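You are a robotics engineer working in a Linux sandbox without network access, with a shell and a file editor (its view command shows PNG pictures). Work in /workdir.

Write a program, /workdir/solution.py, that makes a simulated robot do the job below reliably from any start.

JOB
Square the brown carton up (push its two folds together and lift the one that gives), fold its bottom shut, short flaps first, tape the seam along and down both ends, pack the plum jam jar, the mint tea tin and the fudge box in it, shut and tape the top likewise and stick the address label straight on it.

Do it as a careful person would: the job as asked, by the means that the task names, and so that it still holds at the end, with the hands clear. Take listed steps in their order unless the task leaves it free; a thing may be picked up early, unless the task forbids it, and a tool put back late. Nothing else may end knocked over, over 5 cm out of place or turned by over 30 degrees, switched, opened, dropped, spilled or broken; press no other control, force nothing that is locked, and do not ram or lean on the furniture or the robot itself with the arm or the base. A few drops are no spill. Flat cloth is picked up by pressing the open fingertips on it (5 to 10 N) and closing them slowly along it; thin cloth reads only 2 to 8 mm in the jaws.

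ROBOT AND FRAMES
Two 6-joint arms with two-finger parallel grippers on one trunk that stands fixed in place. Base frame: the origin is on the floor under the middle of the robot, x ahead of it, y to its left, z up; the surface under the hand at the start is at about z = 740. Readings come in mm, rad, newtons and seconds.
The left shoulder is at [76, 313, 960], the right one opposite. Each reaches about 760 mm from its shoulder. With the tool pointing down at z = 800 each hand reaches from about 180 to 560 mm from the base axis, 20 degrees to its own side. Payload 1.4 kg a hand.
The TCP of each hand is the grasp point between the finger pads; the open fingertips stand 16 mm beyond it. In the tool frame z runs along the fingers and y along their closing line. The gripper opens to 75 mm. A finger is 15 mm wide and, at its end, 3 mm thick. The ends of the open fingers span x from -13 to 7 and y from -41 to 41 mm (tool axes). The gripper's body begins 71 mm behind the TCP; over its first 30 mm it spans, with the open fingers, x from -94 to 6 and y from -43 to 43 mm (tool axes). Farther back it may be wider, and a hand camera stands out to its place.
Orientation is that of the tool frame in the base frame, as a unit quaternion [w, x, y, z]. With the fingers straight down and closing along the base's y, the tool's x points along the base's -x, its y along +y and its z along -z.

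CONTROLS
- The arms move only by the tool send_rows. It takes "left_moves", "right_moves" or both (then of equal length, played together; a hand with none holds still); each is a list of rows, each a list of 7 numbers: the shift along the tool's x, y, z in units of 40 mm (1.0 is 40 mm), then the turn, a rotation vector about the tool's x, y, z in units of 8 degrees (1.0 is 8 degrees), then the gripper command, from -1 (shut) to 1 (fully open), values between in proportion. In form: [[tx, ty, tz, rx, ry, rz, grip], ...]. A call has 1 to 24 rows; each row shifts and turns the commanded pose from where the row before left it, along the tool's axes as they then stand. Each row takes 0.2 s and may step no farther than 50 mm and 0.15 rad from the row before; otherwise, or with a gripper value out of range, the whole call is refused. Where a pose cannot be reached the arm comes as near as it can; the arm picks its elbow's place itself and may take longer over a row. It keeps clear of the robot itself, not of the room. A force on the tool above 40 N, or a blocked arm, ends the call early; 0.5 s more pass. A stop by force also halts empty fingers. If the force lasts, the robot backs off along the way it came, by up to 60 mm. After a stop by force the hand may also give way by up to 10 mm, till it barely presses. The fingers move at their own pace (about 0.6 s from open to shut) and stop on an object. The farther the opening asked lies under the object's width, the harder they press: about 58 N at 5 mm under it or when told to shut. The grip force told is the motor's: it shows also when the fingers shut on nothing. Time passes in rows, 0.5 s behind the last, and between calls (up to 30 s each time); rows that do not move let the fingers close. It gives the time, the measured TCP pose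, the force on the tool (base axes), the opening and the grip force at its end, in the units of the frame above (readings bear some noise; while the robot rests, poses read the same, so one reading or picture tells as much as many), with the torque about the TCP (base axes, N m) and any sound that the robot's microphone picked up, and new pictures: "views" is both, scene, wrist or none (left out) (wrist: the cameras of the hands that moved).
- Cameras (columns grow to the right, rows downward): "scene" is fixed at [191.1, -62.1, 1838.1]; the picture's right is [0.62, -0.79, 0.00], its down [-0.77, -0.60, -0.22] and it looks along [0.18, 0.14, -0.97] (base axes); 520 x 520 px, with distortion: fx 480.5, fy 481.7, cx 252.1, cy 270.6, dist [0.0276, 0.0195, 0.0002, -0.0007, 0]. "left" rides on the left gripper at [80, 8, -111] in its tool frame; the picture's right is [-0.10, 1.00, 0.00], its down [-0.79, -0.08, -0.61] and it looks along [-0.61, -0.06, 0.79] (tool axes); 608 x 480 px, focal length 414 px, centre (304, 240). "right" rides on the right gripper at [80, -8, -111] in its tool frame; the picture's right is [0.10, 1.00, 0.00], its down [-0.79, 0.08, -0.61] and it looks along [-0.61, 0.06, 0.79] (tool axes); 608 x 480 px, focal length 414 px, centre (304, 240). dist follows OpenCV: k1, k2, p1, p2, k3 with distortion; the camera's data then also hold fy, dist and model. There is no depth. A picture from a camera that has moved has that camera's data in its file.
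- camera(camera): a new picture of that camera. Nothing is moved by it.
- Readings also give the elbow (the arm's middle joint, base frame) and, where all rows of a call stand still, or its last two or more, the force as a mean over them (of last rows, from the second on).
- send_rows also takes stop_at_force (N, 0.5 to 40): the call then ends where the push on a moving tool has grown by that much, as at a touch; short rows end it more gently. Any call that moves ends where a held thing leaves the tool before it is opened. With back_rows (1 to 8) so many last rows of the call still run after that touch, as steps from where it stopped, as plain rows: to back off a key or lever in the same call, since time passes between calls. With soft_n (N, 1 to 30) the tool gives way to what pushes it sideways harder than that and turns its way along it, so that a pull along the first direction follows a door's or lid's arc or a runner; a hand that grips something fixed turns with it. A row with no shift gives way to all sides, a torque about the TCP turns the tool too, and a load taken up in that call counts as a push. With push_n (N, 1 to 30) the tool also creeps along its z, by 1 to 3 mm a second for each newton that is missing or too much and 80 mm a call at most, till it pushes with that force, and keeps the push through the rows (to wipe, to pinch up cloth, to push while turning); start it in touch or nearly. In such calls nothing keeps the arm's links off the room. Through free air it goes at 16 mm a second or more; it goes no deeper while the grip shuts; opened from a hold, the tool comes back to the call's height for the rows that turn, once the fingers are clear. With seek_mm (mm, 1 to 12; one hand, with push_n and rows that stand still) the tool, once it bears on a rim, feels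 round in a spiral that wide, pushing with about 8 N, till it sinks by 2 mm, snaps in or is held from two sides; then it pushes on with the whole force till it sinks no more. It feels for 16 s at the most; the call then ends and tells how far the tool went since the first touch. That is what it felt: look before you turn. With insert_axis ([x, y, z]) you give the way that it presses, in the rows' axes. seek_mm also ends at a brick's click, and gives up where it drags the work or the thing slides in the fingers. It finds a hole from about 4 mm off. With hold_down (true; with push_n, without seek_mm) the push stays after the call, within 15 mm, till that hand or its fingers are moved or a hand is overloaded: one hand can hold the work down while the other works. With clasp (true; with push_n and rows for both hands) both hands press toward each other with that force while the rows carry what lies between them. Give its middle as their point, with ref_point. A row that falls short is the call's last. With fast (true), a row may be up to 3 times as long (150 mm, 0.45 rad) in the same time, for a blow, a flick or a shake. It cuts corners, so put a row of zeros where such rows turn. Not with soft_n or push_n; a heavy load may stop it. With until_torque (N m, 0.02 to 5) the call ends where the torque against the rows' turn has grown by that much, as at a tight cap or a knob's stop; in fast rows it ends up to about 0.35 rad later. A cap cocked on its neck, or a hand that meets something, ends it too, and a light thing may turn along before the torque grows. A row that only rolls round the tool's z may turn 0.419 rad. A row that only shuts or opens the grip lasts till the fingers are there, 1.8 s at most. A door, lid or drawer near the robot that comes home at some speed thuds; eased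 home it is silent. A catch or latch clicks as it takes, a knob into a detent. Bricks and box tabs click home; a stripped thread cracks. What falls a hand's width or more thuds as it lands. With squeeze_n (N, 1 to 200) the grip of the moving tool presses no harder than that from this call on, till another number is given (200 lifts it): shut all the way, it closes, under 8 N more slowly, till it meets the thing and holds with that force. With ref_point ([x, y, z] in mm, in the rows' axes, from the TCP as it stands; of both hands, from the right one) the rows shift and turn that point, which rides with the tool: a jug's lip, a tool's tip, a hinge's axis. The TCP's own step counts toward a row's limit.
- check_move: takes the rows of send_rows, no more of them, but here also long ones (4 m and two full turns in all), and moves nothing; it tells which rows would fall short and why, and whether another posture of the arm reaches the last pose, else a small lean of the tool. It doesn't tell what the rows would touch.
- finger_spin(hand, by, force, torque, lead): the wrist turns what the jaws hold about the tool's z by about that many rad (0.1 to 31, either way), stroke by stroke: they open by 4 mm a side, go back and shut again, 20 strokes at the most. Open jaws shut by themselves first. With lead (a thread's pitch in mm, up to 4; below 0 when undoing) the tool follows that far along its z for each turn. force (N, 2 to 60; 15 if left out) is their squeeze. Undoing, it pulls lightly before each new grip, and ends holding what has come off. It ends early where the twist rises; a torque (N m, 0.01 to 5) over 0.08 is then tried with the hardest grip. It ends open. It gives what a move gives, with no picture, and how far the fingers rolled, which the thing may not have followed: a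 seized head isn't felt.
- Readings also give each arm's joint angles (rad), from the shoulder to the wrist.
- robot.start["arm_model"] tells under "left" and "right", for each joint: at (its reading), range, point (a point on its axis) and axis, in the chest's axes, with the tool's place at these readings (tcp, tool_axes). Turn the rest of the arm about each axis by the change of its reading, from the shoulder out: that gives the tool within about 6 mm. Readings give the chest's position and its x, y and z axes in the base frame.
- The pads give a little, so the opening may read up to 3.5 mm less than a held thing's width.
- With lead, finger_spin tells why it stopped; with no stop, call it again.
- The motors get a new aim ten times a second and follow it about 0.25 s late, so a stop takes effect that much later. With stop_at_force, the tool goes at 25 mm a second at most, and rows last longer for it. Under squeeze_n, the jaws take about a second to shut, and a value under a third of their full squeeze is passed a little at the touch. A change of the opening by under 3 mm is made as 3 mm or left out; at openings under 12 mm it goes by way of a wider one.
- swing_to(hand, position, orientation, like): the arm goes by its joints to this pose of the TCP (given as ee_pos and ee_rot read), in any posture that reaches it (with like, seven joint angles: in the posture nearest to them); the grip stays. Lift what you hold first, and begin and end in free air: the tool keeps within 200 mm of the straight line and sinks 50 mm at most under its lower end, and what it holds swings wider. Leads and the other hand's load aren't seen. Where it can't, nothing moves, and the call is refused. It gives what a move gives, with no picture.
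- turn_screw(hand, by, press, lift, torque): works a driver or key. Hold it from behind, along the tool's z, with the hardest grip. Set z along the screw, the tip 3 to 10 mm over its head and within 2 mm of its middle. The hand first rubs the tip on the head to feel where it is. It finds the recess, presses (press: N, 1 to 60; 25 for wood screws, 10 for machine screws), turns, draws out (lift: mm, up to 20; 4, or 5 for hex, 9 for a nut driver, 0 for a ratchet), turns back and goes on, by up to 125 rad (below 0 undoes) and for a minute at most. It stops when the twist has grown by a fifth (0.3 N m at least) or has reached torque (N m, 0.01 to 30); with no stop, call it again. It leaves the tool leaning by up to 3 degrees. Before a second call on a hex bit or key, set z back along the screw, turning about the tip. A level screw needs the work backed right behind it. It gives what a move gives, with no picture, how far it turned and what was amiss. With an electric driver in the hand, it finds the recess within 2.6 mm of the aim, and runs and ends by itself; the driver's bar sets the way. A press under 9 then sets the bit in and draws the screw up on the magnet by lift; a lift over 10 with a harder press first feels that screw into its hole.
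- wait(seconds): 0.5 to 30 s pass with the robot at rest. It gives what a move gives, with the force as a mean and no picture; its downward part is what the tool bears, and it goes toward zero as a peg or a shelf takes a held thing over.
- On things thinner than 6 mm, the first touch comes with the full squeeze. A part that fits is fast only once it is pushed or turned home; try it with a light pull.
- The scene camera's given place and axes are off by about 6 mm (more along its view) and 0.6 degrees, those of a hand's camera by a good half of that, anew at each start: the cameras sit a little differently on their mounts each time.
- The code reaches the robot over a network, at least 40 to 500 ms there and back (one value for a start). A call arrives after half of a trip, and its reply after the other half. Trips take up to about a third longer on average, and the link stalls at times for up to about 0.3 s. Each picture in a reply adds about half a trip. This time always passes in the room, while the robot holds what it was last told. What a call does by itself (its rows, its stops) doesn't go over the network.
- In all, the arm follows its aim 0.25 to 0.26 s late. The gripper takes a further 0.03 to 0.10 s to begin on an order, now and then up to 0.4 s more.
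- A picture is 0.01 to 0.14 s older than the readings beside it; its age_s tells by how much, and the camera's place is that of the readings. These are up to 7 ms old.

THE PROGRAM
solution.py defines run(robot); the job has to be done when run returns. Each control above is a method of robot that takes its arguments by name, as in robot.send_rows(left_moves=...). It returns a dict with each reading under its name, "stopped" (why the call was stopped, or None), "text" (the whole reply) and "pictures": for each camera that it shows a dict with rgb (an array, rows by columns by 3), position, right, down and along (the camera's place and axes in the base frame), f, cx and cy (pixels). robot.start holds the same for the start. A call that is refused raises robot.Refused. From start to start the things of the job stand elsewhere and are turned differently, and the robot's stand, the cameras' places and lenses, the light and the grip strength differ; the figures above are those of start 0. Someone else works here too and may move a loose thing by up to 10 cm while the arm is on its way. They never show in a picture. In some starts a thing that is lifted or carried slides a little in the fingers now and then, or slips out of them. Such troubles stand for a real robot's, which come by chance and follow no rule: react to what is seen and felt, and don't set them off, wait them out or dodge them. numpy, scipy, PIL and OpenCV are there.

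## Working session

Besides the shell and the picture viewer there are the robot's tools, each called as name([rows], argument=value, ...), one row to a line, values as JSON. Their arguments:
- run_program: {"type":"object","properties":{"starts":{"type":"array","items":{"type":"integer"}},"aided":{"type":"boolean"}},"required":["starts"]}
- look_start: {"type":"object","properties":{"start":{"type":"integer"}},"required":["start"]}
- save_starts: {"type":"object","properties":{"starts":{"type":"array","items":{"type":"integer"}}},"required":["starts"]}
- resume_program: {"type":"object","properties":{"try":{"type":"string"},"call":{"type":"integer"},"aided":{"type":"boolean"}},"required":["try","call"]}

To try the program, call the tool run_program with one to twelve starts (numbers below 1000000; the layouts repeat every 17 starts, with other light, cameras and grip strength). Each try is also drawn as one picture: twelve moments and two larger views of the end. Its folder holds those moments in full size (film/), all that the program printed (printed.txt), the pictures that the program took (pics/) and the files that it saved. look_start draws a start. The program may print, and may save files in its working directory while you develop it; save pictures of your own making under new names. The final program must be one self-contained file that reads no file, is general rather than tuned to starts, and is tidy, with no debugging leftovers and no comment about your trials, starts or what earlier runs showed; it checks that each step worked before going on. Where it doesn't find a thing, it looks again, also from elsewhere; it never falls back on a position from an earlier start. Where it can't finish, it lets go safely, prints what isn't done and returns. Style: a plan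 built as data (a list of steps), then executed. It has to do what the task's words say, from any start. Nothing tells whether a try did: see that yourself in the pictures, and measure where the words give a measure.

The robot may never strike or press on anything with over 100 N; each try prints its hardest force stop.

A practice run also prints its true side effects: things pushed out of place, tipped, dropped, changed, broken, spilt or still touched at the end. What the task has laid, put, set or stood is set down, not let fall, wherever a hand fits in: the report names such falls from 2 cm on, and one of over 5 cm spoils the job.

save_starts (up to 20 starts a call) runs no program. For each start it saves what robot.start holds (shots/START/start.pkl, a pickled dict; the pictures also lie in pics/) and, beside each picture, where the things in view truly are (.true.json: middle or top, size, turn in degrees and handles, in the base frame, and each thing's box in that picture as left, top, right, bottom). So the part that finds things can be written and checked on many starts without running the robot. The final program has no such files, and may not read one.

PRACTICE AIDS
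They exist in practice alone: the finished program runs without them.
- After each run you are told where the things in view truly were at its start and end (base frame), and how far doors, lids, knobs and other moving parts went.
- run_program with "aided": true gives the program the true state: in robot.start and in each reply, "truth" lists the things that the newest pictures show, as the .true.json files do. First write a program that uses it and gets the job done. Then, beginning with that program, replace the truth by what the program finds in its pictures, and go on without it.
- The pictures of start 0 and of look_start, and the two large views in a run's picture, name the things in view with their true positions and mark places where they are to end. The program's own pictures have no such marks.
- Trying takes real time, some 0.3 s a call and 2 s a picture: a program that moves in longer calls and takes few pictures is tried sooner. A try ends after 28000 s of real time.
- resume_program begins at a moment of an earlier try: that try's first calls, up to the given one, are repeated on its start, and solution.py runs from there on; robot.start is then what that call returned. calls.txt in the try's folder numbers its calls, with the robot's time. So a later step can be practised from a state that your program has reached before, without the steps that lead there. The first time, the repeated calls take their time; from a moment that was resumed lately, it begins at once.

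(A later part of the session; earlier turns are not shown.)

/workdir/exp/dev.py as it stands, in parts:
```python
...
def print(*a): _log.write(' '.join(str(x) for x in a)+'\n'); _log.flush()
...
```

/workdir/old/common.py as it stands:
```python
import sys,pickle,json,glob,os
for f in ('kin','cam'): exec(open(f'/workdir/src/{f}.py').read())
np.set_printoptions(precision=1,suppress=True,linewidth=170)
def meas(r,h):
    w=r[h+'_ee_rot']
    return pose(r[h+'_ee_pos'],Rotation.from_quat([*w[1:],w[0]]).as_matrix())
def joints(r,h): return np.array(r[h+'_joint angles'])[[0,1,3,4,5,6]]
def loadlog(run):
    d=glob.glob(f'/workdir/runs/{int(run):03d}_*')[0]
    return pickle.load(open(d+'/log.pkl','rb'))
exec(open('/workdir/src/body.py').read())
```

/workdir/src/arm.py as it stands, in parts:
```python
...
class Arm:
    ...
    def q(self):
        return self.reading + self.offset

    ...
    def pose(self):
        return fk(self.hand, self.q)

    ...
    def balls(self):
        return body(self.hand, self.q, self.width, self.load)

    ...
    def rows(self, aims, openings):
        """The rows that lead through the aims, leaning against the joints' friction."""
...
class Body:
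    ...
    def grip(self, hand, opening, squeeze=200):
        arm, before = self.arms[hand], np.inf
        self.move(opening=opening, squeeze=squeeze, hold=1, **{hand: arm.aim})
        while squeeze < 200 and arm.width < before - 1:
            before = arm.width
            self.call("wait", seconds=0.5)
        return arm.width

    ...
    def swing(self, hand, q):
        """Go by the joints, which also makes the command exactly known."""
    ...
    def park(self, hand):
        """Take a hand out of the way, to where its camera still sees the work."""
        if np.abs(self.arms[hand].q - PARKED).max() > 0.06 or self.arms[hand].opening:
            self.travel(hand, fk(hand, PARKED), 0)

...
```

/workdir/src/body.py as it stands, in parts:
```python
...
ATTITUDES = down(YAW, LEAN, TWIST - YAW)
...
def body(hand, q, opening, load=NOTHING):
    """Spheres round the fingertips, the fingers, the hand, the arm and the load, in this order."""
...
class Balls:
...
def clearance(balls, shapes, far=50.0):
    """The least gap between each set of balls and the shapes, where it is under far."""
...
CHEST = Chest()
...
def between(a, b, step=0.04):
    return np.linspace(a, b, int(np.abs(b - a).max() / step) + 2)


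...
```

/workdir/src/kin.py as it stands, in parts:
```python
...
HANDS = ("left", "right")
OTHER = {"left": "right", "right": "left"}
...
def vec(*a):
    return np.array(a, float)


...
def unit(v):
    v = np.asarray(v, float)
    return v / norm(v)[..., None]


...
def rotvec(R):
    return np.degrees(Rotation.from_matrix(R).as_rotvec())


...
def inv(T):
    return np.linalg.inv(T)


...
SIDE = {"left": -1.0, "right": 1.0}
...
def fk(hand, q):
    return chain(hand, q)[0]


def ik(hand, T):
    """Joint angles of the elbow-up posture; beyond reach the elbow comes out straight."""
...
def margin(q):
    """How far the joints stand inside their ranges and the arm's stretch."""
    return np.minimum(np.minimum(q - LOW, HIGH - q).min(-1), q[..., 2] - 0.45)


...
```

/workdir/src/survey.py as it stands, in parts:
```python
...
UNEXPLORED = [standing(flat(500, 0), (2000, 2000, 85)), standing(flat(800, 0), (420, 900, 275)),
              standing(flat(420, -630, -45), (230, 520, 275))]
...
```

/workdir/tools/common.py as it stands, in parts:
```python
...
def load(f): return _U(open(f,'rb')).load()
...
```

```bash
cd /workdir; cat src/flaps.py src/gun.py src/tape.py
```

```text
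# ---------------------------------------------------------------- folding the flaps

FOLD_FORCE = np.array([(12.5, 9, 10.5), (8.5, 5.5, 3.8)] * 2)  # at 28, 55 and 85 degrees
FOLD_TO = vec(90, 104, 90, 104)
PUSH_RADIUS = vec(60, 56, 60, 56)
SPRING_BACK, SHUT = vec(14, 28, 42, 58), -5
STRADDLE, CREASE_DEPTH, CREASE_TO = 64.0, 34.0, 168.0
CATCH_ANGLE = 41.0  # from here on a long flap keeps the short ones down


def folded(carton, angles):
    """The carton with flaps at these angles; a short flap wedges it square as it goes in."""
    flaps = carton.flaps.copy()
    flaps[list(angles)] = list(angles.values())
    slack = np.clip((80 - flaps[[1, 3]].max()) / max(80 - carton.flaps[[1, 3]].max(), 1), 0.3, 1)
    return Carton(carton.T, 90 + (carton.shear - 90) * slack, flaps)


def pinches(along, slant, side, depth=22):
    """Grasps of a flap, in its frame."""
    return pose(np.c_[along, 0 * along - BOARD / 2, 0 * along + FLAP - depth], ry(slant) @ rz(side) @ FINGERS_DOWN)


def finger_edges(opening):
    """Both ends of each edge of the fingers' front parts, one finger after the other."""
    end = np.array([(6.5, 0, 15.5), (6.5, 3, 15.5), (-5.5, 3, 15.5), (-5.5, 0, 15.5)]) + opening / 2 * Y
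    root = np.array([(6.5, 0, -40), (6.5, 20, -40), (-57, 20, -40), (-57, 0, -40)]) + opening / 2 * Y
    edges = np.array([np.vstack([end, end]), np.vstack([np.roll(end, 1, 0), root])])
    return np.hstack([edges, edges * vec(1, -1, 1)])


def underside(R, opening, inward):
    """The fingers' lowest corner, and the height of their underside over it at every 2 mm inward from there."""
    edges = finger_edges(opening)
    toe = edges[0, (edges[0] @ R[:, 2, :, None])[..., 0].argmin(1)]
    a, b = (edges[:, None] - toe[:, None]) @ np.swapaxes(R, 1, 2)
    share = (np.arange(0, 25, 2)[:, None, None] - a @ inward) / ((b - a) @ inward + 1e-9)
    return toe, np.where(abs(share - 0.5) <= 0.501, a[..., 2] + share * (b - a)[..., 2], 99).min(-1).T


def plan_fold(job, hand, opening, carton, k, places=(-30, 0, 30)):
    """A hand's way with a flap: it bears down on the flap's edge, so that the table holds the carton, then on its face."""
    start = carton.flaps[k]
    angles = np.r_[start, start, start + (FOLD_TO[k] - start) * np.linspace(0, 1, 10) ** 1.2, FOLD_TO[k] - SPRING_BACK]
    stages = [folded(carton, {k: a}) for a in angles]
    faces = np.array([c.frames()[4 + k] for c in stages])
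    poses = tip_at(apply(faces[0], FLAP * Z), ATTITUDES)
    sink = give(hand, poses, Z) * FOLD_FORCE[k, 0]
    usable = (margin(ik(hand, poses)) > 0) & (sink < 90)
    if not usable.any():
        raise Failed(f"the {hand} hand does not reach the flap")
    attitudes = ATTITUDES[usable]
    toe, heights = underside(attitudes, opening, carton.frames()[k, :3, 1])
    slopes = np.minimum(np.degrees(np.arctan(np.diff(heights) / 2)), 90 - start)
    ledge = np.cumprod(slopes <= 40, 1)
    half = ledge.sum(1) // 2 * 2
    rating = (12 - half) / 6 + np.maximum((slopes * ledge).max(1) - 20, 0) / 20 + sink[usable] / 120
    tilt, along, n = grid((-20, 0, 20), places, np.flatnonzero((half >= 6) & (heights.min(1) > -0.1)))
    n = n.astype(int)
    R = np.stack([from_rotvec(np.outer(tilt * np.clip(a / 90, 0, 1), faces[0, :3, 0])) @ attitudes[n] for a in angles], 1)
    over, under = half[n, None], heights[n, half[n] // 2, None]
    on_face = np.clip((np.maximum.accumulate(angles) - 74) / (FOLD_TO[k] - 78), 0, 1) if start < 66 else np.ones(len(angles))
    radius = (FLAP - over * sin(angles) - under * cos(angles)) * (1 - on_face) + PUSH_RADIUS[k] * on_face
    radius -= (np.maximum.accumulate(angles) - angles) / 8
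    edges = np.linspace(*finger_edges(opening), 9).reshape(-1, 3)
    edges = (edges - toe[n, None])[:, None] @ (np.swapaxes(R, -1, -2) @ faces[:, :3, :3])
    stand_off = np.maximum(np.where(edges[..., 2] < FLAP - radius[..., None], edges[..., 1], 0).max(-1),
                           (over * cos(angles) - under * sin(angles)) * (1 - on_face))
    spots = np.stack(np.broadcast_arrays(along[:, None], -BOARD - stand_off, radius), -1)
    paths = faces @ pose(spots) @ turned(np.swapaxes(faces[:, :3, :3], 1, 2) @ R) @ pose(-toe[n, None])
    paths[:, :2] = shifted(paths[:, :2], np.outer((40, 8), Z))
    cost = rating[n] + abs(tilt) / 100 + abs(along) / 150 + stand_off[:, SHUT] / 12
    cost += np.sum(((stand_off < 0.5) & (angles < 68))[:, :SHUT], 1) / 2
    avoid = [c.shapes(but=(4 + k,) if k % 2 else (4, 5, 6, 7) if a > 60 else (4 + k, 5, 7)) for c, a in zip(stages, angles)]
    return hand, opening, job.best(hand, paths, opening, cost, want=10, avoid=avoid, but=("arm", "carton")), angles


def plan_crease(job, hand, carton, k):
    """The jaws go down astride a short wall, the inner finger taking the flap along, and pinch the fold."""
    def plan(tilt):
        along, slant, side = grid(range(-48, 49, 8), range(-50, 51, 5), (0, 180))
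        R = rx(-tilt) @ ry(slant) @ rz(side) @ FINGERS_DOWN
        across = rx(-tilt) @ Y
        inner = np.array([(0, 44, 85), (0, 44, 42), (0, 36, -26), CREASE_DEPTH * vec(0, sin(CREASE_TO), cos(CREASE_TO))])
        narrow = max(inner[-1] @ across, 6) + 2 * BOARD
        way = inner - np.outer((STRADDLE, STRADDLE, STRADDLE, narrow - 2 * BOARD), across) / 2
        paths = carton.frames()[k] @ tip_at(way + HALF_DEPTH[k] * Z + along[:, None, None] * X, R[:, None])
        cost = abs(along) / 150 + abs(slant) / 100 + abs(tilt) / 40
        avoid = [carton.shapes(but=(k, 4 + k))] * 4
        return hand, narrow, job.best(hand, paths, STRADDLE - 10, cost, want=18, avoid=avoid, but=("arm", "carton"))

    return job.best_of(plan, zip(range(-8, 33, 8)))


def plan_hold_down(job, hand, carton, short, k, others):
    """A fingertip's way to press a half open short flap down and to leave it under long flap k."""
    angles = np.linspace(carton.flaps[short], 94, 4)[[0, 0, 0, 1, 2, 3, 3, 3]]
    faces = np.array([folded(carton, {short: a}).frames()[4 + short] for a in angles])
    along, n = grid((-36, -24, -12, 0, 12, 24, 36), np.flatnonzero(LEAN <= 60))
    R = ATTITUDES[n.astype(int), None]
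    spots = carried(faces, np.c_[along, 0 * along - BOARD, 0 * along + 52]).swapaxes(0, 1)
    paths = touch_at(spots + np.outer((50, 8, 0, 0, 0, 0, 20, 35), Z), -faces[:, :3, 1], R)
    paths = paths @ pose(np.outer((25, 0, 0, 0, 0, 0, 10, 50), -Z))
    standing_by = carton.shapes(but=(4 + short,))
    coming = [folded(carton, {k: a}).shapes()[4 + k] for a in (30, 48, 65)]
    return job.best(hand, paths, 0, abs(along) / 200, want=20, avoid=[standing_by] * 5 + [standing_by + coming] * 3,
                    also=[[folded(carton, {short: a}).shapes()[4 + short]] for a in angles], but=("carton",), other=others)


def plan_first_long_flap(job, carton, short):
    def plan(hand, opening, k):
        away = np.sign(carton.frames()[k, :3, 0] @ carton.frames()[short, :3, 1])
        fold = plan_fold(job, hand, opening, folded(carton, {short: 90}), k, away * vec(30, 55, 75))
        others = body(hand, ik(hand, fold[2][:SHUT][fold[3][:SHUT] < CATCH_ANGLE + 12][::-2]), opening).reshape(-1, 4)
        return k, plan_hold_down(job, OTHER[hand], carton, short, k, others), fold

    return job.best_of(plan, itertools.product(HANDS, (0, 30), (0, 2)))


def press_flap(job, k, hand, opening, path, angles, pause=None):
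    """Press a flap shut, harder where it resists; pause is called when it has come to CATCH_ANGLE."""
    job.travel(hand, path[0], opening)
    job.ease(**{hand: path[1]})
    forces = np.interp(angles, (28, 55, 85), FOLD_FORCE[k]) * np.clip((angles - angles[0] + 8) / (angles[0] + 8), 0, 1)
    forces[SHUT + 1:] = forces[SHUT] * vec(0.5, 0.25, 0, 0)
    toe = finger_edges(opening)[0]
    toe = toe[apply(path[2], toe)[:, 2].argmin()]
    heights = carried(path[2:SHUT + 1], toe)[:, 2]
    first, middle = 2, max(np.abs(angles[:SHUT] - CATCH_ANGLE).argmin(), 2)
    for scale in (1, 1.2, 1.4):
        pressing = np.array([loaded(hand, T, -scale * force * Z) for T, force in zip(path, forces)])
        job.move(step=7, hold=1, **{hand: pressing[first:middle + 1]})
        first, reached = middle, np.interp(-apply(job.arms[hand].pose, toe)[2], -heights, angles[2:SHUT + 1])
        if reached > CATCH_ANGLE - 10:
            break
    if pause:
        pause()
    job.move(step=6, hold=1, **{hand: pressing[middle + 1:SHUT + 1]})
    return [*pressing[SHUT + 1:], shifted(path[-1], 60 * Z)]


def fold_flap(job, k):
    fold = job.best_of(lambda *how: plan_fold(job, *how, job.carton, k), itertools.product(HANDS, (0, 30)))
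    job.park(OTHER[fold[0]])
    job.move(step=12, **{fold[0]: press_flap(job, k, *fold)})


def fold_first_long_flap(job, short):
    """A short flap springs half open, so one hand holds it down until a long one has come over it."""
    k, hold, fold = plan_first_long_flap(job, job.carton, short)
    holder = OTHER[fold[0]]

    def let_go():
        job.move(step=14, **{holder: hold[-2:]})
        job.things["carton"] += folded(job.carton, {k: CATCH_ANGLE + 10}).shapes()[4 + k:5 + k]
        job.park(holder)

    job.park(fold[0])
    job.travel(holder, hold[0], 0)
    job.ease(**{holder: hold[1]})
    job.move(step=7, hold=1, **{holder: [loaded(holder, T, -force * Z) for T, force in zip(hold[2:], (0, 1.3, 2.6, 4))]})
    job.move(step=12, **{fold[0]: press_flap(job, k, *fold, let_go)})
    return k


def crease_flap(job, k):
    """A flap springs back by nearly half, so one that is pinched flat against its wall stays shut."""
    hand, narrow, path = job.best_of(lambda hand: plan_crease(job, hand, job.carton, k), zip(HANDS))
    job.park(OTHER[hand])
    job.travel(hand, path[0], STRADDLE)
    job.ease(**{hand: path[1]})
    job.move(step=8, hold=1, **{hand: loaded(hand, path[2], -2 * Z)})
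    job.move(step=2, hold=1, opening=narrow, ramp=True, squeeze=200, **{hand: path[3]})
    job.move(step=2.5, hold=1, opening=STRADDLE, ramp=True, **{hand: path[2]})
    job.move(step=14, **{hand: path[0]})

# ---------------------------------------------------------------- the tape gun

# The gun's frame: origin in the handle's middle, x towards the roll, y to its upper side, z up as it lies.
ROLL, ROLLER = vec(130, 25, 0), vec(235, -34, 0)
GUN_LEVEL = TABLE + 29
GUN_WEIGHT, GUN_MIDDLE = 4.0, vec(110, 0, -5)
GUN_BALLS = np.array([(x, 0, 0, 14) for x in range(-48, 60, 20)]
                     + [(*(ROLL + p), 15) for z in (-14, 14) for p in circle(40, z, 10)]
                     + [(*(ROLLER + (x, y, z)), 12) for x, y in ((0, 0), (-10, 14), (-37, 8), (-65, 10)) for z in (-17, 17)])
TAPING_GRASP = pose((38, 0, -6), down(0, 10, 180))


def lying_gun(place):
    return flat(*place, GUN_LEVEL)


def pick_and_place(starts, ends, lift):
    """Hand poses for moving a thing: before the grasp, at it, lifted, over the goal, at it, and withdrawn."""
    return np.stack([starts @ pose(-60 * Z), starts, shifted(starts, lift * Z), shifted(ends, lift * Z), ends,
                     ends @ pose(-60 * Z)], -3)


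def plan_gun_shift(job, start, goal):
    A, B = lying_gun(start), lying_gun(goal)
    way = np.vstack([placed(blend(A, B, s), GUN_BALLS) for s in np.linspace(0.25, 1, 4)])
    if clearance(way, job.shapes(("gun", "table"))) < 12:
        raise Failed("no room for the tape gun")
    job.need_table(*apply(B, [ROLL + 30 * X, ROLL - 50 * Y, ROLL - 50 * X, ROLLER]))
    lean, tilt = grid(range(-20, 51, 10), (0, 3, 6))
    spots = np.outer(np.minimum(1.2 * lean - 2, 22), X) - 4 * Z  # upright fingers have to keep farther from the roll
    grasps = pose(spots, rx(tilt) @ down(0, lean))
    return job.best("right", pick_and_place(A @ grasps, B @ grasps, 14), 55, np.maximum(20 - lean, 0) / 40 + tilt / 6,
                    but=("gun", "arm"), touching=("table",))


def plan_gun_grasp(job, place):
    T = lying_gun(place) @ TAPING_GRASP
    return job.best("right", np.array([[T @ pose(-60 * Z), T, shifted(T, 110 * Z)]]), 55, but=("gun", "arm"), touching=("table",))


def gun_spot(job, home):
    """A place near the gun's own where it can be taken the other way round, as taping needs."""
    dx, dy, yaw = grid(range(-60, 141, 20), range(-120, 61, 20), range(20, 91, 10))
    spots = home + np.c_[dx, dy, yaw]
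    grasps = lying_gun(spots.T) @ TAPING_GRASP
    cost = norm((spots - home) * (1, 1, 2)) / 400 - np.minimum(margin(ik("right", grasps)), 0.3) / 0.15
    return job.best_place(spots[np.argsort(cost)][:300], lambda spot: (plan_gun_grasp(job, spot), plan_gun_shift(job, home, spot)), 6)


def take_handle(job, above, T):
    job.ease(right=T)
    job.grasp("right", 15, 27, "gun", above)
    job.arms["right"].weight = GUN_WEIGHT, apply(inv(T) @ lying_gun(job.places["gun"]), GUN_MIDDLE)


def leave_handle(job, T, place):
    job.move(step=8, hold=1, right=T)
    job.release("right", 55, T @ pose(-60 * Z))
    job.put("gun", place)


def shift_gun(job, goal):
    path = approach(job, "right", "gun", 55, lambda: plan_gun_shift(job, job.places["gun"], goal))
    take_handle(job, *path[:2])
    job.move(step=12, turn=5, right=path[2:4])
    leave_handle(job, path[4], goal)


def put_gun_back(job):
    places = nearest(job.gun_home + grid((0, 12, 22), (0, -12, -22), (0,)).T, job.gun_home)
    find(job, "gun")
    if not gun_is_home(job):
        shift_gun(job, job.best_place(places, lambda place: plan_gun_shift(job, job.places["gun"], place), 3))


def gun_is_home(job):
    off = inv(lying_gun(job.gun_home)) @ lying_gun(job.places["gun"])
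    return abs(bearing(off[:, 0])) < 15 and max(norm(apply(off, p) - p) for p in (0 * X, GUN_MIDDLE)) < 38


def take_gun(job):
    find(job, "gun")
    if not can(plan_gun_grasp, job, job.places["gun"]):
        shift_gun(job, gun_spot(job, job.places["gun"]))
    path = approach(job, "right", "gun", 55, lambda: plan_gun_grasp(job, job.places["gun"]))
    take_handle(job, *path[:2])
    job.gun_in_hand = inv(TAPING_GRASP)
    job.arms["right"].load = placed(job.gun_in_hand, GUN_BALLS)
    job.move(step=15, hold=1, right=path[2])
    job.arms["right"].weigh()


def put_gun_down(job):
    T = lying_gun(job.places["gun"]) @ inv(job.gun_in_hand)
    job.travel("right", shifted(T, 70 * Z))
    job.ease(right=shifted(T, 12 * Z))
    leave_handle(job, T, job.places["gun"])


def gun_at(seam, x, z, steep):
    """The gun with its roller at x along the seam and z over it, and its handle raised by steep."""
    R = ry(-np.asarray(steep, float)) @ np.column_stack([-X, Z, Y])
    return seam @ pose(np.stack(np.broadcast_arrays(x, 0, z), -1) - R @ ROLLER, R)

# ---------------------------------------------------------------- taping

# The roller's way: along the seam, over it, the handle's slope, and the push along the seam and upward.
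# It goes round the corners through the air, where under pressure the soft arm would throw it off.
UP_FIRST_END = np.array([(-151, -44, 78, 0, 0), (-136, -44, 78, 0, 0), (-128, -43, 78, 6.7, 0), (-128, -17, 78, 6.7, 0.7),
                         (-136, -11, 78, 0.3, 0.5)])
ONTO_TOP = np.array([(-138, 15, 78, 0, 0.5), (-107, 15, 78, 0.7, 0.3), (-105, 11, 78, 1, 0), (-103, 11, 78, 1.2, -6.2),
                     (-64, 11, 78, 1, -6.2)])
ALONG_TOP = np.array([(5, 11, 60, 0.8, -6), (70, 12, 42, 0.8, -6)])
OFF_TOP = np.array([(86, 12, 34, 0.8, -5), (100, 12, 34, 0.6, -3.5), (101, 14, 34, 0.5, 0), (134, 16, 34, 0.5, 0),
                    (134, -17, 34, 0, -0.7), (122, -17, 34, 0, -0.7)])
DOWN_LAST_END = np.array([(122, -19, 34, -5.6, -1.2), (122, -46, 34, -5.6, -1.8)])
CUT = np.array([(122, -49, 46, -5.6, -1.5), (122, -51, 60, -5.6, -1.5), (125, -51, 60, 0, -0.5), (145, -48, 60, 0, 0)])


def seam_of(carton):
    """The frame on the shut flaps whose x runs along the seam, the way the tape is drawn: towards the robot."""
    T = carton.T @ pose((HALF_DEPTH[0] + BOARD) * Z)
    return T if T[:2, 0] @ (T[:2, 3] - arm_base("right")[:2] * (1, 0.5)) < 0 else T @ turned(rz(180))


def gun_way(job, seam, keys):
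    """The right hand's poses for a stretch of the roller's way, and the aims that give its push."""
    poses = gun_at(seam, *keys.T[:3]) @ inv(job.gun_in_hand)
    pushes = keys[:, 3:] @ seam[:3, (0, 2)].T
    return poses, loaded("right", poses, pushes, apply(job.gun_in_hand, ROLLER))


def gun_bulk(job, seam, *stretches):
    poses = np.vstack(gun_way(job, seam, np.vstack(stretches)))
    return body("right", ik("right", poses), 22, placed(job.gun_in_hand, GUN_BALLS)).reshape(-1, 4)


def plan_hold_shut(job, carton):
    """The left hand's way down onto both long flaps, a fingertip on each."""
    seam = seam_of(carton)
    along, lean, tilt, side = grid(range(30, 81, 10), range(-40, 61, 10), (-8, 0, 8), (0, 180))
    R = seam[:3, :3] @ rx(tilt) @ ry(lean) @ rz(side) @ FINGERS_DOWN
    paths = shifted(touch_at(apply(seam, along[:, None] * X), Z, R)[:, None], np.outer((110, 62, 0), Z))
    cost = abs(tilt) / 16 + np.maximum(give("left", paths[:, 2], Z) - 4, 0) / 3 + along / 150
    return job.best("left", paths, 66, cost, want=25, other=gun_bulk(job, seam, UP_FIRST_END[:3:2], ONTO_TOP[::4]), but=("carton",))


def plan_steadying(job, carton):
    """The left hand's way down onto the taped top, behind the gun."""
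    seam = seam_of(carton)
    along, n = grid(range(-80, 21, 20), np.flatnonzero(LEAN <= 60))
    R = ATTITUDES[n.astype(int)]
    paths = shifted(touch_at(apply(seam, along[:, None] * X), Z, R)[:, None], np.outer((45, 0), Z))
    cost = np.maximum(give("left", paths[:, 1], Z) - 5, 0) / 2 + along / 300 + 0.3
    return job.best("left", paths, 0, cost, want=25, also=[folded(carton, {0: 90, 2: 90}).shapes()] * 2, but=("carton",),
                    other=gun_bulk(job, seam, ALONG_TOP[1:], OFF_TOP[3:4], DOWN_LAST_END[1:], CUT[1:2]))


def plan_gun_run(job, carton):
    poses, aims = gun_way(job, seam_of(carton), np.vstack([UP_FIRST_END, ONTO_TOP, ALONG_TOP, OFF_TOP, DOWN_LAST_END, CUT]))
    job.best("right", poses[None], 22, want=25, but=("arm", "carton", "gun"), load=placed(job.gun_in_hand, GUN_BALLS))
    job.best("right", aims[None], 22, but=("arm", *job.things), want=1e-3, load=NOTHING)


def plan_taping(job, carton):
    plan_gun_run(job, carton)
    return plan_hold_shut(job, carton), plan_steadying(job, carton)


def tape_seam(job):
    """Run the gun up one end, along the seam and down the other end, while the left hand holds the carton."""
    seam = seam_of(job.carton)
    start = gun_way(job, seam, UP_FIRST_END)[0][0]
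    job.travel("right", shifted(start, -30 * seam[:3, 0]))
    job.ease(right=shifted(start, -12 * seam[:3, 0]))
    job.arms["right"].weigh()
    see_gun_in_hand(job)
    hold, steady = plan_taping(job, job.carton)

    def roll(keys):
        job.move(step=7, turn=4, hold=1, right=gun_way(job, seam, keys)[1])

    def brace(T, push):
        job.move(step=6, left=loaded("left", T, push * seam[:3, 0] - 13 * Z))

    job.travel("left", hold[0], 72)
    job.ease(left=hold[1])
    job.move(step=7, hold=1, opening=30, ramp=True, left=loaded("left", hold[2], -12 * Z))
    job.ease(right=gun_way(job, seam, UP_FIRST_END)[0][0])
    held = job.arms["left"].pose
    brace(held, -3)
    roll(UP_FIRST_END)
    brace(held, 0)
    roll(ONTO_TOP)
    job.move(step=10, left=shifted(held, 50 * Z))
    job.expect(folded(job.carton, {0: 90, 2: 90}))
    job.park("left")
    roll(ALONG_TOP)
    job.travel("left", steady[0], 0)
    job.move(step=8, left=steady[1])
    brace(steady[1], 1.5)
    roll(OFF_TOP)
    roll(DOWN_LAST_END)
    roll(CUT)
    job.move(step=10, left=[loaded("left", steady[1], -3 * Z), steady[0]])
```

```bash
cd /workdir; cat tools/common.py tools/b tools/s; cat exp/all.py exp/r.py; ls runs | tail -20; ls runs/091_start102 runs/091_start102/data
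```

```text
import sys,pickle,json,glob,os,time
_src=''.join(open('/workdir/'+f).read() for f in open('/workdir/src/ORDER').read().split())
exec(_src)
np.set_printoptions(precision=1,suppress=True,linewidth=170)
def meas(r,h):
    w=r[h+'_ee_rot']
    return pose(r[h+'_ee_pos'],Rotation.from_quat([*w[1:],w[0]]).as_matrix())
def joints(r,h): return np.array(r[h+'_joint angles'])[[0,1,3,4,5,6]]
def rundir(run):
    run=str(run); n,_,s=run.partition('_')
    return glob.glob(f'/workdir/runs/{int(n):03d}_'+(f'start{s}' if s else '*'))[0]
def loadlog(run): return pickle.load(open(rundir(run)+'/log.pkl','rb'))
def _cls(n): return globals()[n]
class _U(pickle.Unpickler):
    def persistent_load(s,p): return _cls
def load_state(run,name):
    d=_U(open(rundir(run)+f'/state_{name}.pkl','rb')).load()[1]
    BASE_SHIFT.update(d.get('_base',{h:np.zeros(3) for h in HANDS})); return d
def load(f): return _U(open(f,'rb')).load()
TRUTH=pickle.load(open('/workdir/tools/truth.pkl','rb'))
def offline(run,name):
    job=Job.__new__(Job); job.__dict__.update(load_state(run,name)); job.worth=0; return job
def pic_view(job,path):
    from PIL import Image
    j=json.load(open(path[:-4]+'.json')); j['rgb']=np.array(Image.open(path).convert('RGB')); v=View(j); h=path[:-4].split('_')[-1]; v.tint=job.tints[h]
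    if h=='scene': return v
    r=pickle.load(open('/workdir/shots/0/start.pkl','rb')); a=job.arms[h]; v.hand=h; v.held=inv(meas(r,h))@View(r['pictures'][h]).T
    v.reading=ik(h,shifted(v.T@inv(v.held),BASE_SHIFT[h])); v.T=fk(h,v.reading+a.offset)@v.held@a.mount; v.mask_jaws(OPEN)
    return v
def draw(im,v,segs,col=(255,0,0),S=1):
    for a,b in np.reshape(segs,(-1,2,3)):
        P=np.linspace(a,b,6); ok=apply(inv(v.T),P)[:,2]>20
        if ok.sum()>1: cv2.polylines(im,[(((v.project(P[ok])+.5)*S-.5)*16).astype(np.int32)],False,col,1,cv2.LINE_AA,4)
    return im
def box_edges(b):
    c=apply(b.T,grid((-1,1),(-1,1),(-1,1)).T*b.half)
    return np.array([(c[i],c[j]) for i in range(8) for j in range(i) if bin(i^j).count('1')==1])
def true_base(t):
    """place (x,y,yaw) of the flat carton's lower wall"""
    W={'brown carton':(0,0),'brown carton back wall':(0,-150),'brown carton left wall':(0,35),'brown carton right wall':(0,-185)}
    yaw=t['brown carton inside']['yaw']+90; n=[k for k in W if k in t][0]
    return vec(*(np.array(t[n]['centre'][:2])-rz(yaw)[:2,:2]@W[n]),yaw)
def survey85(s):
    d=load_state(f'85_{s}','survey')
    for v in d['views']+[d['scene']]:
        if v.hand and not hasattr(v,'held'): v.held=inv(fk(v.hand,v.reading))@v.told
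        v.mask=np.ones(v.rgb.shape[:2],np.uint8)
        if v.hand: v.mask_jaws(v.opening); v.mask_balls(v.covers[0].balls)
        else: v.mask_points(apply(CHEST.T,LATTICE*CHEST.half)); v.mask_balls(np.vstack(d['parked']))
    for h in ('left','right',None):
        W=[v for v in d['views']+[d['scene']] if v.hand==h]; t=table_tint(W)
        for v in W: v.tint=t
    return d
def true_places(t):
    P={n:vec(*t[n]['centre'][:2],t[n]['yaw']) for n in ('fudge box','plum jam jar','mint tea tin')}
    P['tray']=vec(*t['gift tray']['centre'][:2],t['gift tray']['yaw']); P['carton']=true_base(t)
    e=t['address label']; P['feeder']=vec(*apply(flat(*e['centre'][:2],e['yaw']+90),-57*X)[:2],e['yaw']+90)
    e=t['blue tape gun']; P['gun']=vec(*e['handles'][0][:2],e['yaw'])
    return P
def job85(s):
    f=f'/tmp/job85_{s}.pkl'; d=survey85(s); job=Job.__new__(Job); job.__dict__.update(d); job.worth=0; job.places={}; job.taping_places={}; job.goods={g.name:g for g in goods_to_pack()}; job.gun_in_hand=inv(TAPING_GRASP)
    if not os.path.exists(f):
        V=d['views']; pickle.dump(dict(table=KINDS['table'].refine(V,KINDS['table'].search(V+[d['scene']],(550,-150),400)[0])[0],leaflet=leaflet_place(d['points'],V)),open(f,'wb'))
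    P=pickle.load(open(f,'rb')); P.update(true_places(d['t0'])); job.put('tray',P['tray'])
    for n,p in P.items(): job.put(n,p)
    del job.things['unexplored']; job.expect(lying(P['carton'],2)); return job
def why(job,f,*a):
    job.worth=0
    try: f(job,*a); return '%4.1f'%job.worth
    except Failed as e:
        import traceback; tb=[t.name for t in traceback.extract_tb(e.__traceback__)]; return ' '+[t for t in tb if t.startswith(('plan_','need_'))][-1][5:8]
#!/bin/bash
cd /workdir; cat $(cat src/ORDER) exp/dev.py exp/aid.py $1 > solution.py; python3 - <<'P'
g={'__name__':'sol'}; import os; s=open('solution.py').read(); os.makedirs('/tmp/dry',exist_ok=True); os.chdir('/tmp/dry'); exec(compile(s,'solution.py','exec'),g)
for r in g['RESUME'] or (): print('resume',os.path.basename(g['_rundir'](r[0])),'call',g['load_state'](*r)[0],g['call_time'](*r))
P
python3 tools/undef.py solution.py
#!/bin/bash
# short summary of a run: tools/s 86 [filter]
cd /workdir; for d in runs/$(printf %03d ${1%%_*})_*${2:-}; do echo "## $d"; grep -v "^== mark" $d/out.txt | cut -c1-${W:-150} | tail -n ${N:-200}; grep "^== mark" $d/out.txt | tail -1; done

RESUME=[('87_6','17')]
085_start6
085_start9
086_start15
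086_start6
087_start6
088_start15
089_start15
090_start6
091_start102
091_start103
091_start104
091_start105
091_start106
091_start107
091_start109
091_start110
091_start111
091_start112
091_start114
091_start116
runs/091_start102:
calls.txt
data
film
film.png
log.pkl
out.txt
pics
printed.txt
solution.py
state_1.pkl
state_2.pkl
state_3.pkl
state_4.pkl
state_5.pkl
trace.txt

runs/091_start102/data:
0049_carton.pkl
0049_survey.pkl
0061_carton.pkl
0083_carton.pkl
0104_carton.pkl
```

```bash
cd /workdir; grep -h "would meet\|fell short\|out of reach" runs/091_*/out.txt | cut -c1-220 | sort | uniq -c | sort -rn | head -30; cat tools/short.py; python3 - <<'E'
import pickle
s=pickle.load(open('shots/0/start.pkl','rb'))
print(s.keys())
E
```

```text
     18 trouble as I set the carton square: the arm fell short of its way
      5 GAVE UP the arm fell short of its way
      1 trouble as I tape the bottom: the arm fell short of its way
      1 trouble as I draw the flat carton within reach: the arm fell short of its way
      1   NOTE 93 left hand out of reach, approached as far as the arm can: row 15 (row 15: the arm would meet the robot's body; short by 5.0 mm and 0.017 rad)
      1   NOTE 56 left hand out of reach, approached as far as the arm can: row 1 (row 1: the arm would meet the robot's body; short by 6.0 mm and 0.0 rad)
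      1   NOTE 54 left hand out of reach, approached as far as the arm can: row 12 (row 12: the arm would meet the robot's body; short by 16.0 mm and 0.07 rad)
      1   NOTE 47 left hand out of reach, approached as far as the arm can: row 14 (row 14: joint 4 at its end (1 is at the shoulder); short by 9.0 mm and 0.07 rad)
      1   NOTE 267 right hand out of reach, approached as far as the arm can: row 8 (row 8: the arm would meet the robot's body; short by 4.0 mm and 0.0 rad)
      1   NOTE 25 left hand out of reach, approached as far as the arm can: row 1 (row 1: the arm would meet the other arm; short by 39.0 mm and 0.105 rad)
      1   NOTE 22 left hand out of reach, approached as far as the arm can: row 1 (row 1: the arm would meet the robot's body; short by 6.0 mm and 0.017 rad)
      1   NOTE 21 left hand out of reach, approached as far as the arm can: row 3 (row 3: the arm would meet the robot's body; short by 12.0 mm and 0.052 rad)
      1   NOTE 18 left hand out of reach, approached as far as the arm can: row 12 (row 12: the arm would meet the robot's body; short by 23.0 mm and 0.035 rad)
      1   NOTE 156 left hand out of reach, approached as far as the arm can: row 1 (row 1: the arm would meet the robot's body; short by 28.0 mm and 0.105 rad)
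      1   NOTE 155 left hand out of reach, approached as far as the arm can: row 9 (row 9: the arm would meet the robot's body; short by 4.0 mm and 0.017 rad)
      1   NOTE 154 left hand out of reach, approached as far as the arm can: row 1 (row 1: the arm would meet the robot's body; short by 11.0 mm and 0.035 rad)
      1   NOTE 153 left hand out of reach, approached as far as the arm can: row 10 (row 10: the arm would meet the robot's body; short by 5.0 mm and 0.017 rad)
      1   NOTE 152 left hand out of reach, approached as far as the arm can: row 11 (row 11: the arm would meet the robot's body; short by 5.0 mm and 0.035 rad)
      1   NOTE 145 left hand out of reach, approached as far as the arm can: row 11 (row 11: the arm would meet the robot's body; short by 5.0 mm and 0.017 rad)
      1   NOTE 144 left hand out of reach, approached as far as the arm can: row 13 (row 13: the arm would meet the robot's body; short by 10.0 mm and 0.052 rad)
      1   NOTE 137 left hand out of reach, approached as far as the arm can: row 13 (row 13: the arm would meet the robot's body; short by 4.0 mm and 0.017 rad)
      1   NOTE 132 left hand out of reach, approached as far as the arm can: row 13 (row 13: the arm would meet the robot's body; short by 10.0 mm and 0.035 rad)
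      1   NOTE 124 left hand out of reach, approached as far as the arm can: row 14 (row 14: the arm would meet the robot's body; short by 9.0 mm and 0.035 rad)
      1   NOTE 122 left hand out of reach, approached as far as the arm can: row 12 (row 12: the arm would meet the robot's body; short by 10.0 mm and 0.035 rad)
      1   NOTE 122 left hand out of reach, approached as far as the arm can: row 1 (row 1: the arm would meet the robot's body; short by 8.0 mm and 0.035 rad)
      1   NOTE 121 left hand out of reach, approached as far as the arm can: row 2 (row 2: the arm would meet the robot's body; short by 7.0 mm and 0.0 rad)
      1   NOTE 121 left hand out of reach, approached as far as the arm can: row 12 (row 12: the arm would meet the robot's body; short by 8.0 mm and 0.035 rad)
      1   NOTE 120 left hand out of reach, approached as far as the arm can: row 14 (row 14: the arm would meet the robot's body; short by 16.0 mm and 0.052 rad)
      1   NOTE 116 left hand out of reach, approached as far as the arm can: row 14 (row 14: the arm would meet the robot's body; short by 9.0 mm and 0.035 rad)
      1   NOTE 114 left hand out of reach, approached as far as the arm can: row 1 (row 1: the arm would meet the robot's body; short by 10.0 mm and 0.017 rad)
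exec(open('/workdir/tools/common.py').read())
for d in sorted(glob.glob(f'/workdir/runs/{int(sys.argv[1]):03d}*')):
    tr={l.split()[0]:l.strip() for l in open(d+'/trace.txt')}; k=0
    for e in pickle.load(open(d+'/log.pkl','rb')):
        m=re.search(r'(\w+) hand out of reach[^\n]*?\((row [^\n]*)',e['r'].get('text',''))
        if m and k<2:
            k+=1; h=m[1]; r=e['r']; B=body(h,joints(r,h),r[h+'_grip_width']); g=CHEST.distances(B.T); o=Balls(body(OTHER[h],joints(r,OTHER[h]),0)).distances(B.T)
            print(d[-3:],tr[str(e['n'])][:70],m[2][:75],'| chest %.0f@%d arm %.0f@%d'%(g.min(),g.argmin()-len(g),o.min(),o.argmin()-len(g)),B[g.argmin()].round())
dict_keys(['stopped', 'text', 'time_s', 'left_ee_pos', 'left_ee_rot', 'left_contact_force', 'left_moment', 'left_grip_width', 'left_grip_force', 'left_joint angles', 'left_elbow', 'right_ee_pos', 'right_ee_rot', 'right_contact_force', 'right_moment', 'right_grip_width', 'right_grip_force', 'right_joint angles', 'right_elbow', 'chest position', 'chest axes', 'pictures', 'arm_model'])
```

```bash
cd /workdir; cat src/pack.py src/label.py
```

```text
# ---------------------------------------------------------------- packing

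FUDGE, JAR, TIN = "fudge box", "plum jam jar", "mint tea tin"
FLOOR = TABLE + 8
# Ways down into the carton: the height over the floor, how far ahead of the spot, and how far tipped back.
# The hand barely fits, and its camera has to pass the near flap's edge with room to spare.
LENGTHWISE_IN = np.array([(205, 24, 15), (130, 24, 15), (95, 21, 13), (62, 10, 6), (35, 2, 0), (0, 0, 0)])
INTO_CORNER = np.array([(205, -12, 0), (150, -12, 0), (100, -8, 0), (55, 0, 0), (25, 0, 0), (0, 0, 0)])


class Goods:
    """A thing to pack; its frame is in the middle of its foot. Its spot leaves the near flap room to swing in."""

    def __init__(self, name, size, squeeze, weight, spot, way, grips):
        self.name, self.size, self.squeeze, self.weight = name, vec(*size), squeeze, weight
        self.spot, self.way, self.round = vec(*spot), way, size[0] == size[1]
        self.grasps = [pose((along, 0, size[2] - depth), down(0, lean)) @ pose(-TOE) for lean, along, depth in grips]
        self.opening, self.grasp, self.packed = size[1] + 19, None, False

    def in_place(self, carton):
        return carton.T @ pose((*self.spot, FLOOR - carton.T[2, 3]))

    def shape(self, T):
        return (Cylinder if self.round else Box)(T @ pose(self.size[2] / 2 * Z), self.size)

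    def balls(self):
        x, y, height = self.size / 2 - 8
        rim = circle(y, 0, 8) if self.round else grid(np.linspace(-x, x, 4), (-y, y), (0,)).T
        return np.c_[np.vstack([rim, rim + (2 * height + 8) * Z]), np.full(2 * len(rim), 8)]


def goods_to_pack():
    slanting = [(lean, 0, 24) for lean in range(45, 61, 5)]
    return [Goods(FUDGE, (100, 45, 40), 22, 1.6, (3, 0), LENGTHWISE_IN, ((15, 20, 28), (20, 28, 28), (24, 34, 28))),
            Goods(JAR, (54, 54, 68), 35, 2.4, (81, 44), INTO_CORNER, slanting),
            Goods(TIN, (51, 51, 70), 22, 1.2, (82, -40), INTO_CORNER, slanting)]


def picking(grasps):
    """Hand poses before a grasp, at it and with the thing lifted."""
    return np.stack([shifted(grasps @ pose(-25 * Z), 35 * Z), grasps, shifted(grasps, 40 * Z)], -3)


def plan_pick(job, hand, goods, F, grasp):
    heading, = grid(range(0, 360, 10) if goods.round else (0, 180))
    paths = picking(F @ turned(rz(heading)) @ grasp)
    return job.best(hand, paths, goods.opening, want=20, but=("arm", goods.name), touching=("table", "tray"))


def plan_put_in(job, hand, goods, carton, grasp):
    """The hand's way down into the carton, leaning away from the wall that the spot is next to."""
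    heights, ahead, tipped = goods.way.T
    aside = np.sign(goods.spot[1])
    yaw, tilt = grid(range(0, 17, 4), range(4, 15, 2)) * abs(aside)
    spots = np.c_[goods.spot[0] + ahead, goods.spot[1] * np.interp(heights, (55, 150), (1, 0.85)), heights + FLOOR - carton.T[2, 3]]
    spots = spots + np.outer(sin(tilt), goods.size[1] / 2 * Z)[:, None]
    paths = carton.T @ pose(spots, (rz(aside * yaw) @ rx(aside * tilt))[:, None] @ ry(-tipped)) @ grasp
    inside = [Box(b.T, 2 * b.half - (0, 4, 0)) for b in carton.shapes()] + [g.shape(g.in_place(carton)) for g in job.goods.values() if g.packed]
    return job.best(hand, paths, goods.size[1] + 7, tilt / 20 + yaw / 80, want=9, but=("arm", "carton", goods.name),
                    avoid=[inside] * len(heights), load=NOTHING)


def plan_packing(job, goods, F):
    """A hand and a grasp with which the goods can be picked up from F and go into the carton."""
    def plan(hand, grasp):
        plan_pick(job, hand, goods, F, grasp)
        plan_put_in(job, hand, goods, job.carton, grasp)
        return hand, grasp

    return job.best_of(plan, itertools.product(HANDS, goods.grasps))


def plan_moving(job, hand, goods, F, goal):
    """The way to move the goods over the table with whatever grasp the hand can make; they roll into line as it shuts."""
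    if clearance(placed(goal, goods.balls()), job.shapes(("table", goods.name))) < 12:
        raise Failed(f"no room for the {goods.name}")
    job.need_table(*apply(goal, rectangle(*goods.size[:2])))
    headings, rolls, spots = (range(0, 360, 30), (0,), (0,)) if goods.round else ((0, 180), range(-16, 17, 4), (-20, 0, 20))
    lean, heading, flip, roll, along = grid(range(-50, 61, 10), headings, headings, rolls, spots)
    at = turned(rz(heading)) @ pose(np.outer(along, X) + (goods.size[2] - 22) * Z)
    hold = turned(down(0, lean)) @ pose(-TOE)
    paths = np.hstack([picking(F @ at @ turned(rx(roll)) @ hold), picking(goal @ turned(rz(flip)) @ at @ hold)[:, ::-1]])
    return job.best(hand, paths, goods.opening, abs(lean) / 100 + abs(roll) / 16 + abs(along) / 60, want=20,
                    but=("arm", goods.name), touching=("table", "tray"))


def pick_up(job, hand, goods, plan):
    arm = job.arms[hand]
    job.park(OTHER[hand])
    path = approach(job, hand, goods.name, goods.opening, plan)
    job.ease(**{hand: path[1]})
    job.grasp(hand, goods.size[1] - 6, goods.size[1] + 9, goods.name, path[0], goods.squeeze)
    F = job.frame(goods.name)
    heading = bearing(path[1, :3, 1]) - 90 - bearing(F[:, 0])
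    F = F @ turned(rz(heading if goods.round else 180 * round(heading / 180)))
    goods.grasp = inv(F) @ path[1]
    arm.load, arm.weight = placed(inv(goods.grasp), goods.balls()), (goods.weight, apply(inv(goods.grasp), goods.size[2] / 2 * Z))
    job.move(step=12, hold=1, **{hand: path[2]})
    return path


def plan_setting_ready(job, goods):
    """A hand, and a place on the table to which it can move the goods and from which they can be packed."""
    def plan(hand, place):
        plan_moving(job, hand, goods, job.frame(goods.name), flat(*place, TABLE))
        plan_packing(job, goods, flat(*place, TABLE))
        return hand, place

    options = []
    for hand in HANDS:
        spots = grid(range(300, 561, 25), -SIDE[hand] * np.arange(100, 451, 25), (0,) if goods.round else range(-60, 61, 20)).T
        frames = flat(*spots.T, TABLE)
        free = clearance(placed(frames, goods.balls()), job.shapes(("table", goods.name)), 100.0)
        ease = np.minimum(margin(ik(hand, frames @ goods.grasps[0])), 0.4) + free / 150
        if can(plan_moving, job, hand, goods, job.frame(goods.name), frames[ease.argmax()]):
            options += [(hand, spot) for spot in spots[np.argsort(-ease)][:60]]
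    return job.best_of(plan, options, 4)


def set_ready(job, goods):
    """Set the goods down where they can be taken as the carton needs it."""
    hand, place = plan_setting_ready(job, goods)
    path = pick_up(job, hand, goods, lambda: plan_moving(job, hand, goods, job.frame(goods.name), flat(*place, TABLE)))
    job.travel(hand, path[3])
    job.ease(**{hand: shifted(path[4], 8 * Z)})
    job.move(step=6, hold=1, **{hand: shifted(path[4], -3 * Z)})
    job.put(goods.name, place)
    job.release(hand, goods.opening, path[5])


def put_in(job, hand, goods):
    arm = job.arms[hand]
    job.travel(hand, plan_put_in(job, hand, goods, job.carton, goods.grasp)[0])
    see_goods_in_hand(job, hand, goods)
    path = plan_put_in(job, hand, goods, job.carton, goods.grasp)
    job.ease(**{hand: path[1]})
    for k, (T, slack) in enumerate(zip([*path[2:-1], shifted(path[-1], -5 * Z)], (10, 10, 10, 20))):
        job.move(step=8, hold=1, **{hand: T})
        if arm.pose[2, 3] - T[2, 3] > slack:
            job.move(step=12, **{hand: path[k + 1::-1]})
            raise Failed(f"the {goods.name} met something on its way into the carton")
    goods.packed = True
    job.release(hand, goods.size[1] + 7, *path[-2::-1])


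def take_goods(job, goods):
    find(job, goods.name)
    if not can(plan_packing, job, goods, job.frame(goods.name)):
        for other in job.goods.values():
            if other is not goods and not other.packed and not can(plan_setting_ready, job, goods):
                set_ready(job, other)
        set_ready(job, goods)
        find(job, goods.name)
    hand, grasp = plan_packing(job, goods, job.frame(goods.name))
    pick_up(job, hand, goods, lambda: plan_pick(job, hand, goods, job.frame(goods.name), grasp))


def pack(job, name):
    if not job.holder(name):
        take_goods(job, job.goods[name])
    put_in(job, job.holder(name), job.goods[name])

# ---------------------------------------------------------------- the address label

# The label's frame: origin in the middle of the edge that overhangs the feeder, x along the label.
LABEL, LABEL_LEVEL, LABEL_ASIDE = vec(114, 76), TABLE + 75, 24.0
LABEL_PINCH, LABEL_DROOP = 15.0, 12.0
LABEL_BALLS = np.array([(x, 0, z, 14) for x in (-28, 22) for z in (35, 65, 100)], float)


def plan_peeling(job, side):
    dip = np.arange(25.0, 56, 5)
    spots = np.array([(-35, 0, 24), (LABEL_PINCH, 0, 3), (LABEL_PINCH, 0, 40), (LABEL_PINCH + 10, 0, 125)])
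    paths = flat(*job.places["feeder"], LABEL_LEVEL) @ tip_at(spots, down(0, 90 - dip, side)[:, None])
    return job.best("right", paths, 34, abs(dip - 30) / 25, but=("arm", "label"), touching=("feeder",))


def plan_laying(job, carton, side):
    """The label's far edge touches first and sticks; then the fingers swing down round it."""
    def plan(aside):
        far = seam_of(carton) @ flat(-LABEL[0] / 2, aside, 180)
        dip = np.arange(30.0, 46, 5)
        slopes = np.outer(dip + LABEL_DROOP, (1, 1, 0.7, 0.45, 0.25, 0.12, 0.12, 0.12))
        spots = (LABEL[0] - LABEL_PINCH) * np.stack([-cos(slopes), 0 * slopes, sin(slopes)], -1)
        spots += [45 * Z, 8 * Z, *np.zeros((4, 3)), (-22, 0, 3), (-50, 0, 25)]
        paths = far @ tip_at(spots, down(0, 90 - dip, side)[:, None])
        return far, job.best("right", paths, 10, abs(dip - 35) / 30, want=8, but=("arm", "label"), touching=("carton",), load=NOTHING)

    return job.best_of(plan, zip((LABEL_ASIDE, -LABEL_ASIDE)))


def peel_label(job):
    def plan(side):
        plan_laying(job, job.carton, side)
        plan_peeling(job, side)
        return side

    find(job, "feeder")
    side = job.best_of(plan, zip((90, -90)))
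    path = approach(job, "right", "feeder", 34, lambda: plan_peeling(job, side))
    job.ease(right=path[1])
    job.grasp("right", -1, 3, "label", path[0])
    job.move(step=8, hold=1, right=path[2:])
    job.arms["right"].load, job.label_side = LABEL_BALLS, side


def lay_label(job):
    far, path = plan_laying(job, job.carton, job.label_side)
    job.travel("right", path[0])
    job.ease(right=path[1])
    job.move(step=6, hold=1, right=path[2:6])
    job.release("right", 10, *path[6:])
    job.label = far @ pose(-LABEL[0] * X)


def press_label(job):
    """Dab the label down from end to end; rubbing would drag the carton along."""
    def plan(hand):
        yaw, lean = grid(range(0, 360, 180), range(-50, 51, 10))
        spots = apply(job.label, np.outer(np.linspace(LABEL[0] - 9, 9, 6), X))
        R = job.label[:3, :3] @ ry(lean) @ rz(yaw) @ FINGERS_DOWN
        paths = touch_at(spots, Z, R[:, None])
        return hand, job.best(hand, paths, 40, give(hand, paths[:, 0], Z) / 10, but=("arm",), touching=("carton",))

    hand, dabs = job.best_of(plan, zip(HANDS))
    job.park(OTHER[hand])
    job.travel(hand, shifted(dabs[0], 40 * Z), 40)
    way = [P for T in dabs for P in (shifted(T, 14 * Z), T, *[loaded(hand, T, -7 * Z)] * 3, T, shifted(T, 14 * Z))]
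    job.move(step=12, **{hand: way + [shifted(dabs[-1], 50 * Z)]})
```

```bash
cd /workdir; cat > exp/probe.py <<'E'

def main(job):
    rng=np.random.default_rng(int(abs(job.robot.start['left_ee_pos'][0])*10)); out=[]
    job.things["unexplored"] = UNEXPLORED
    for h in HANDS: job.swing(h,job.arms[h].q)
    for h in HANDS: job.park(h)
    job.grip('left',0)
    for hand in HANDS:
        arm=job.arms[hand]; job.swing(hand,arm.q); n=0
        while n<350:
            low=rng.random()<0.6
            p=vec(rng.uniform(150,330),rng.uniform(-300,300),rng.uniform(745,900)) if low else vec(rng.uniform(-20,200),rng.uniform(-250,250),rng.uniform(880,1400))
            R=ATTITUDES[rng.integers(len(ATTITUDES))]
            d=unit(vec(1,0,rng.choice([0,0,1,3]))) if low else unit(vec(rng.choice([0.3,1,1]),-SIDE[hand]*rng.choice([0,1,2]),rng.choice([0,0,1])))
            P=pose(p+np.outer(np.linspace(160,0,21),d),R); q=ik(hand,P)
            if margin(q).min()<0.12: continue
            B=body(hand,q,0); c=clearance(B,[CHEST],200)
            if c[0]<50 or (low and c[-1]>10) or clearance(B,[Balls(job.arms[OTHER[hand]].balls())],200).min()<60: continue
            w=between(arm.q,q[0],9)[1:]; w=np.linspace(arm.q,q[0],4)[1:]
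            poses=[arm.command,*fk(hand,w),*P[1:]]; rows=[]
            for A,Bb in zip(poses,poses[1:]):
                D=inv(A)@Bb; rows.append([*(D[:3,3]/40).tolist(),*(rotvec(D[:3,:3])/8).tolist(),-1])
            try: r=job.robot.robot.check_move(**{hand+'_moves':rows})
            except job.robot.Refused as e: print('ref',str(e)[:100]); n+=1; continue
            n+=1; out.append((hand,np.array(poses[1:]),r['text']))
            if n<4: print(r['text'][:600])
    pickle.dump(out,open('probe.pkl','wb'))
E
tools/b exp/probe.py
```

```text
(no output)
```

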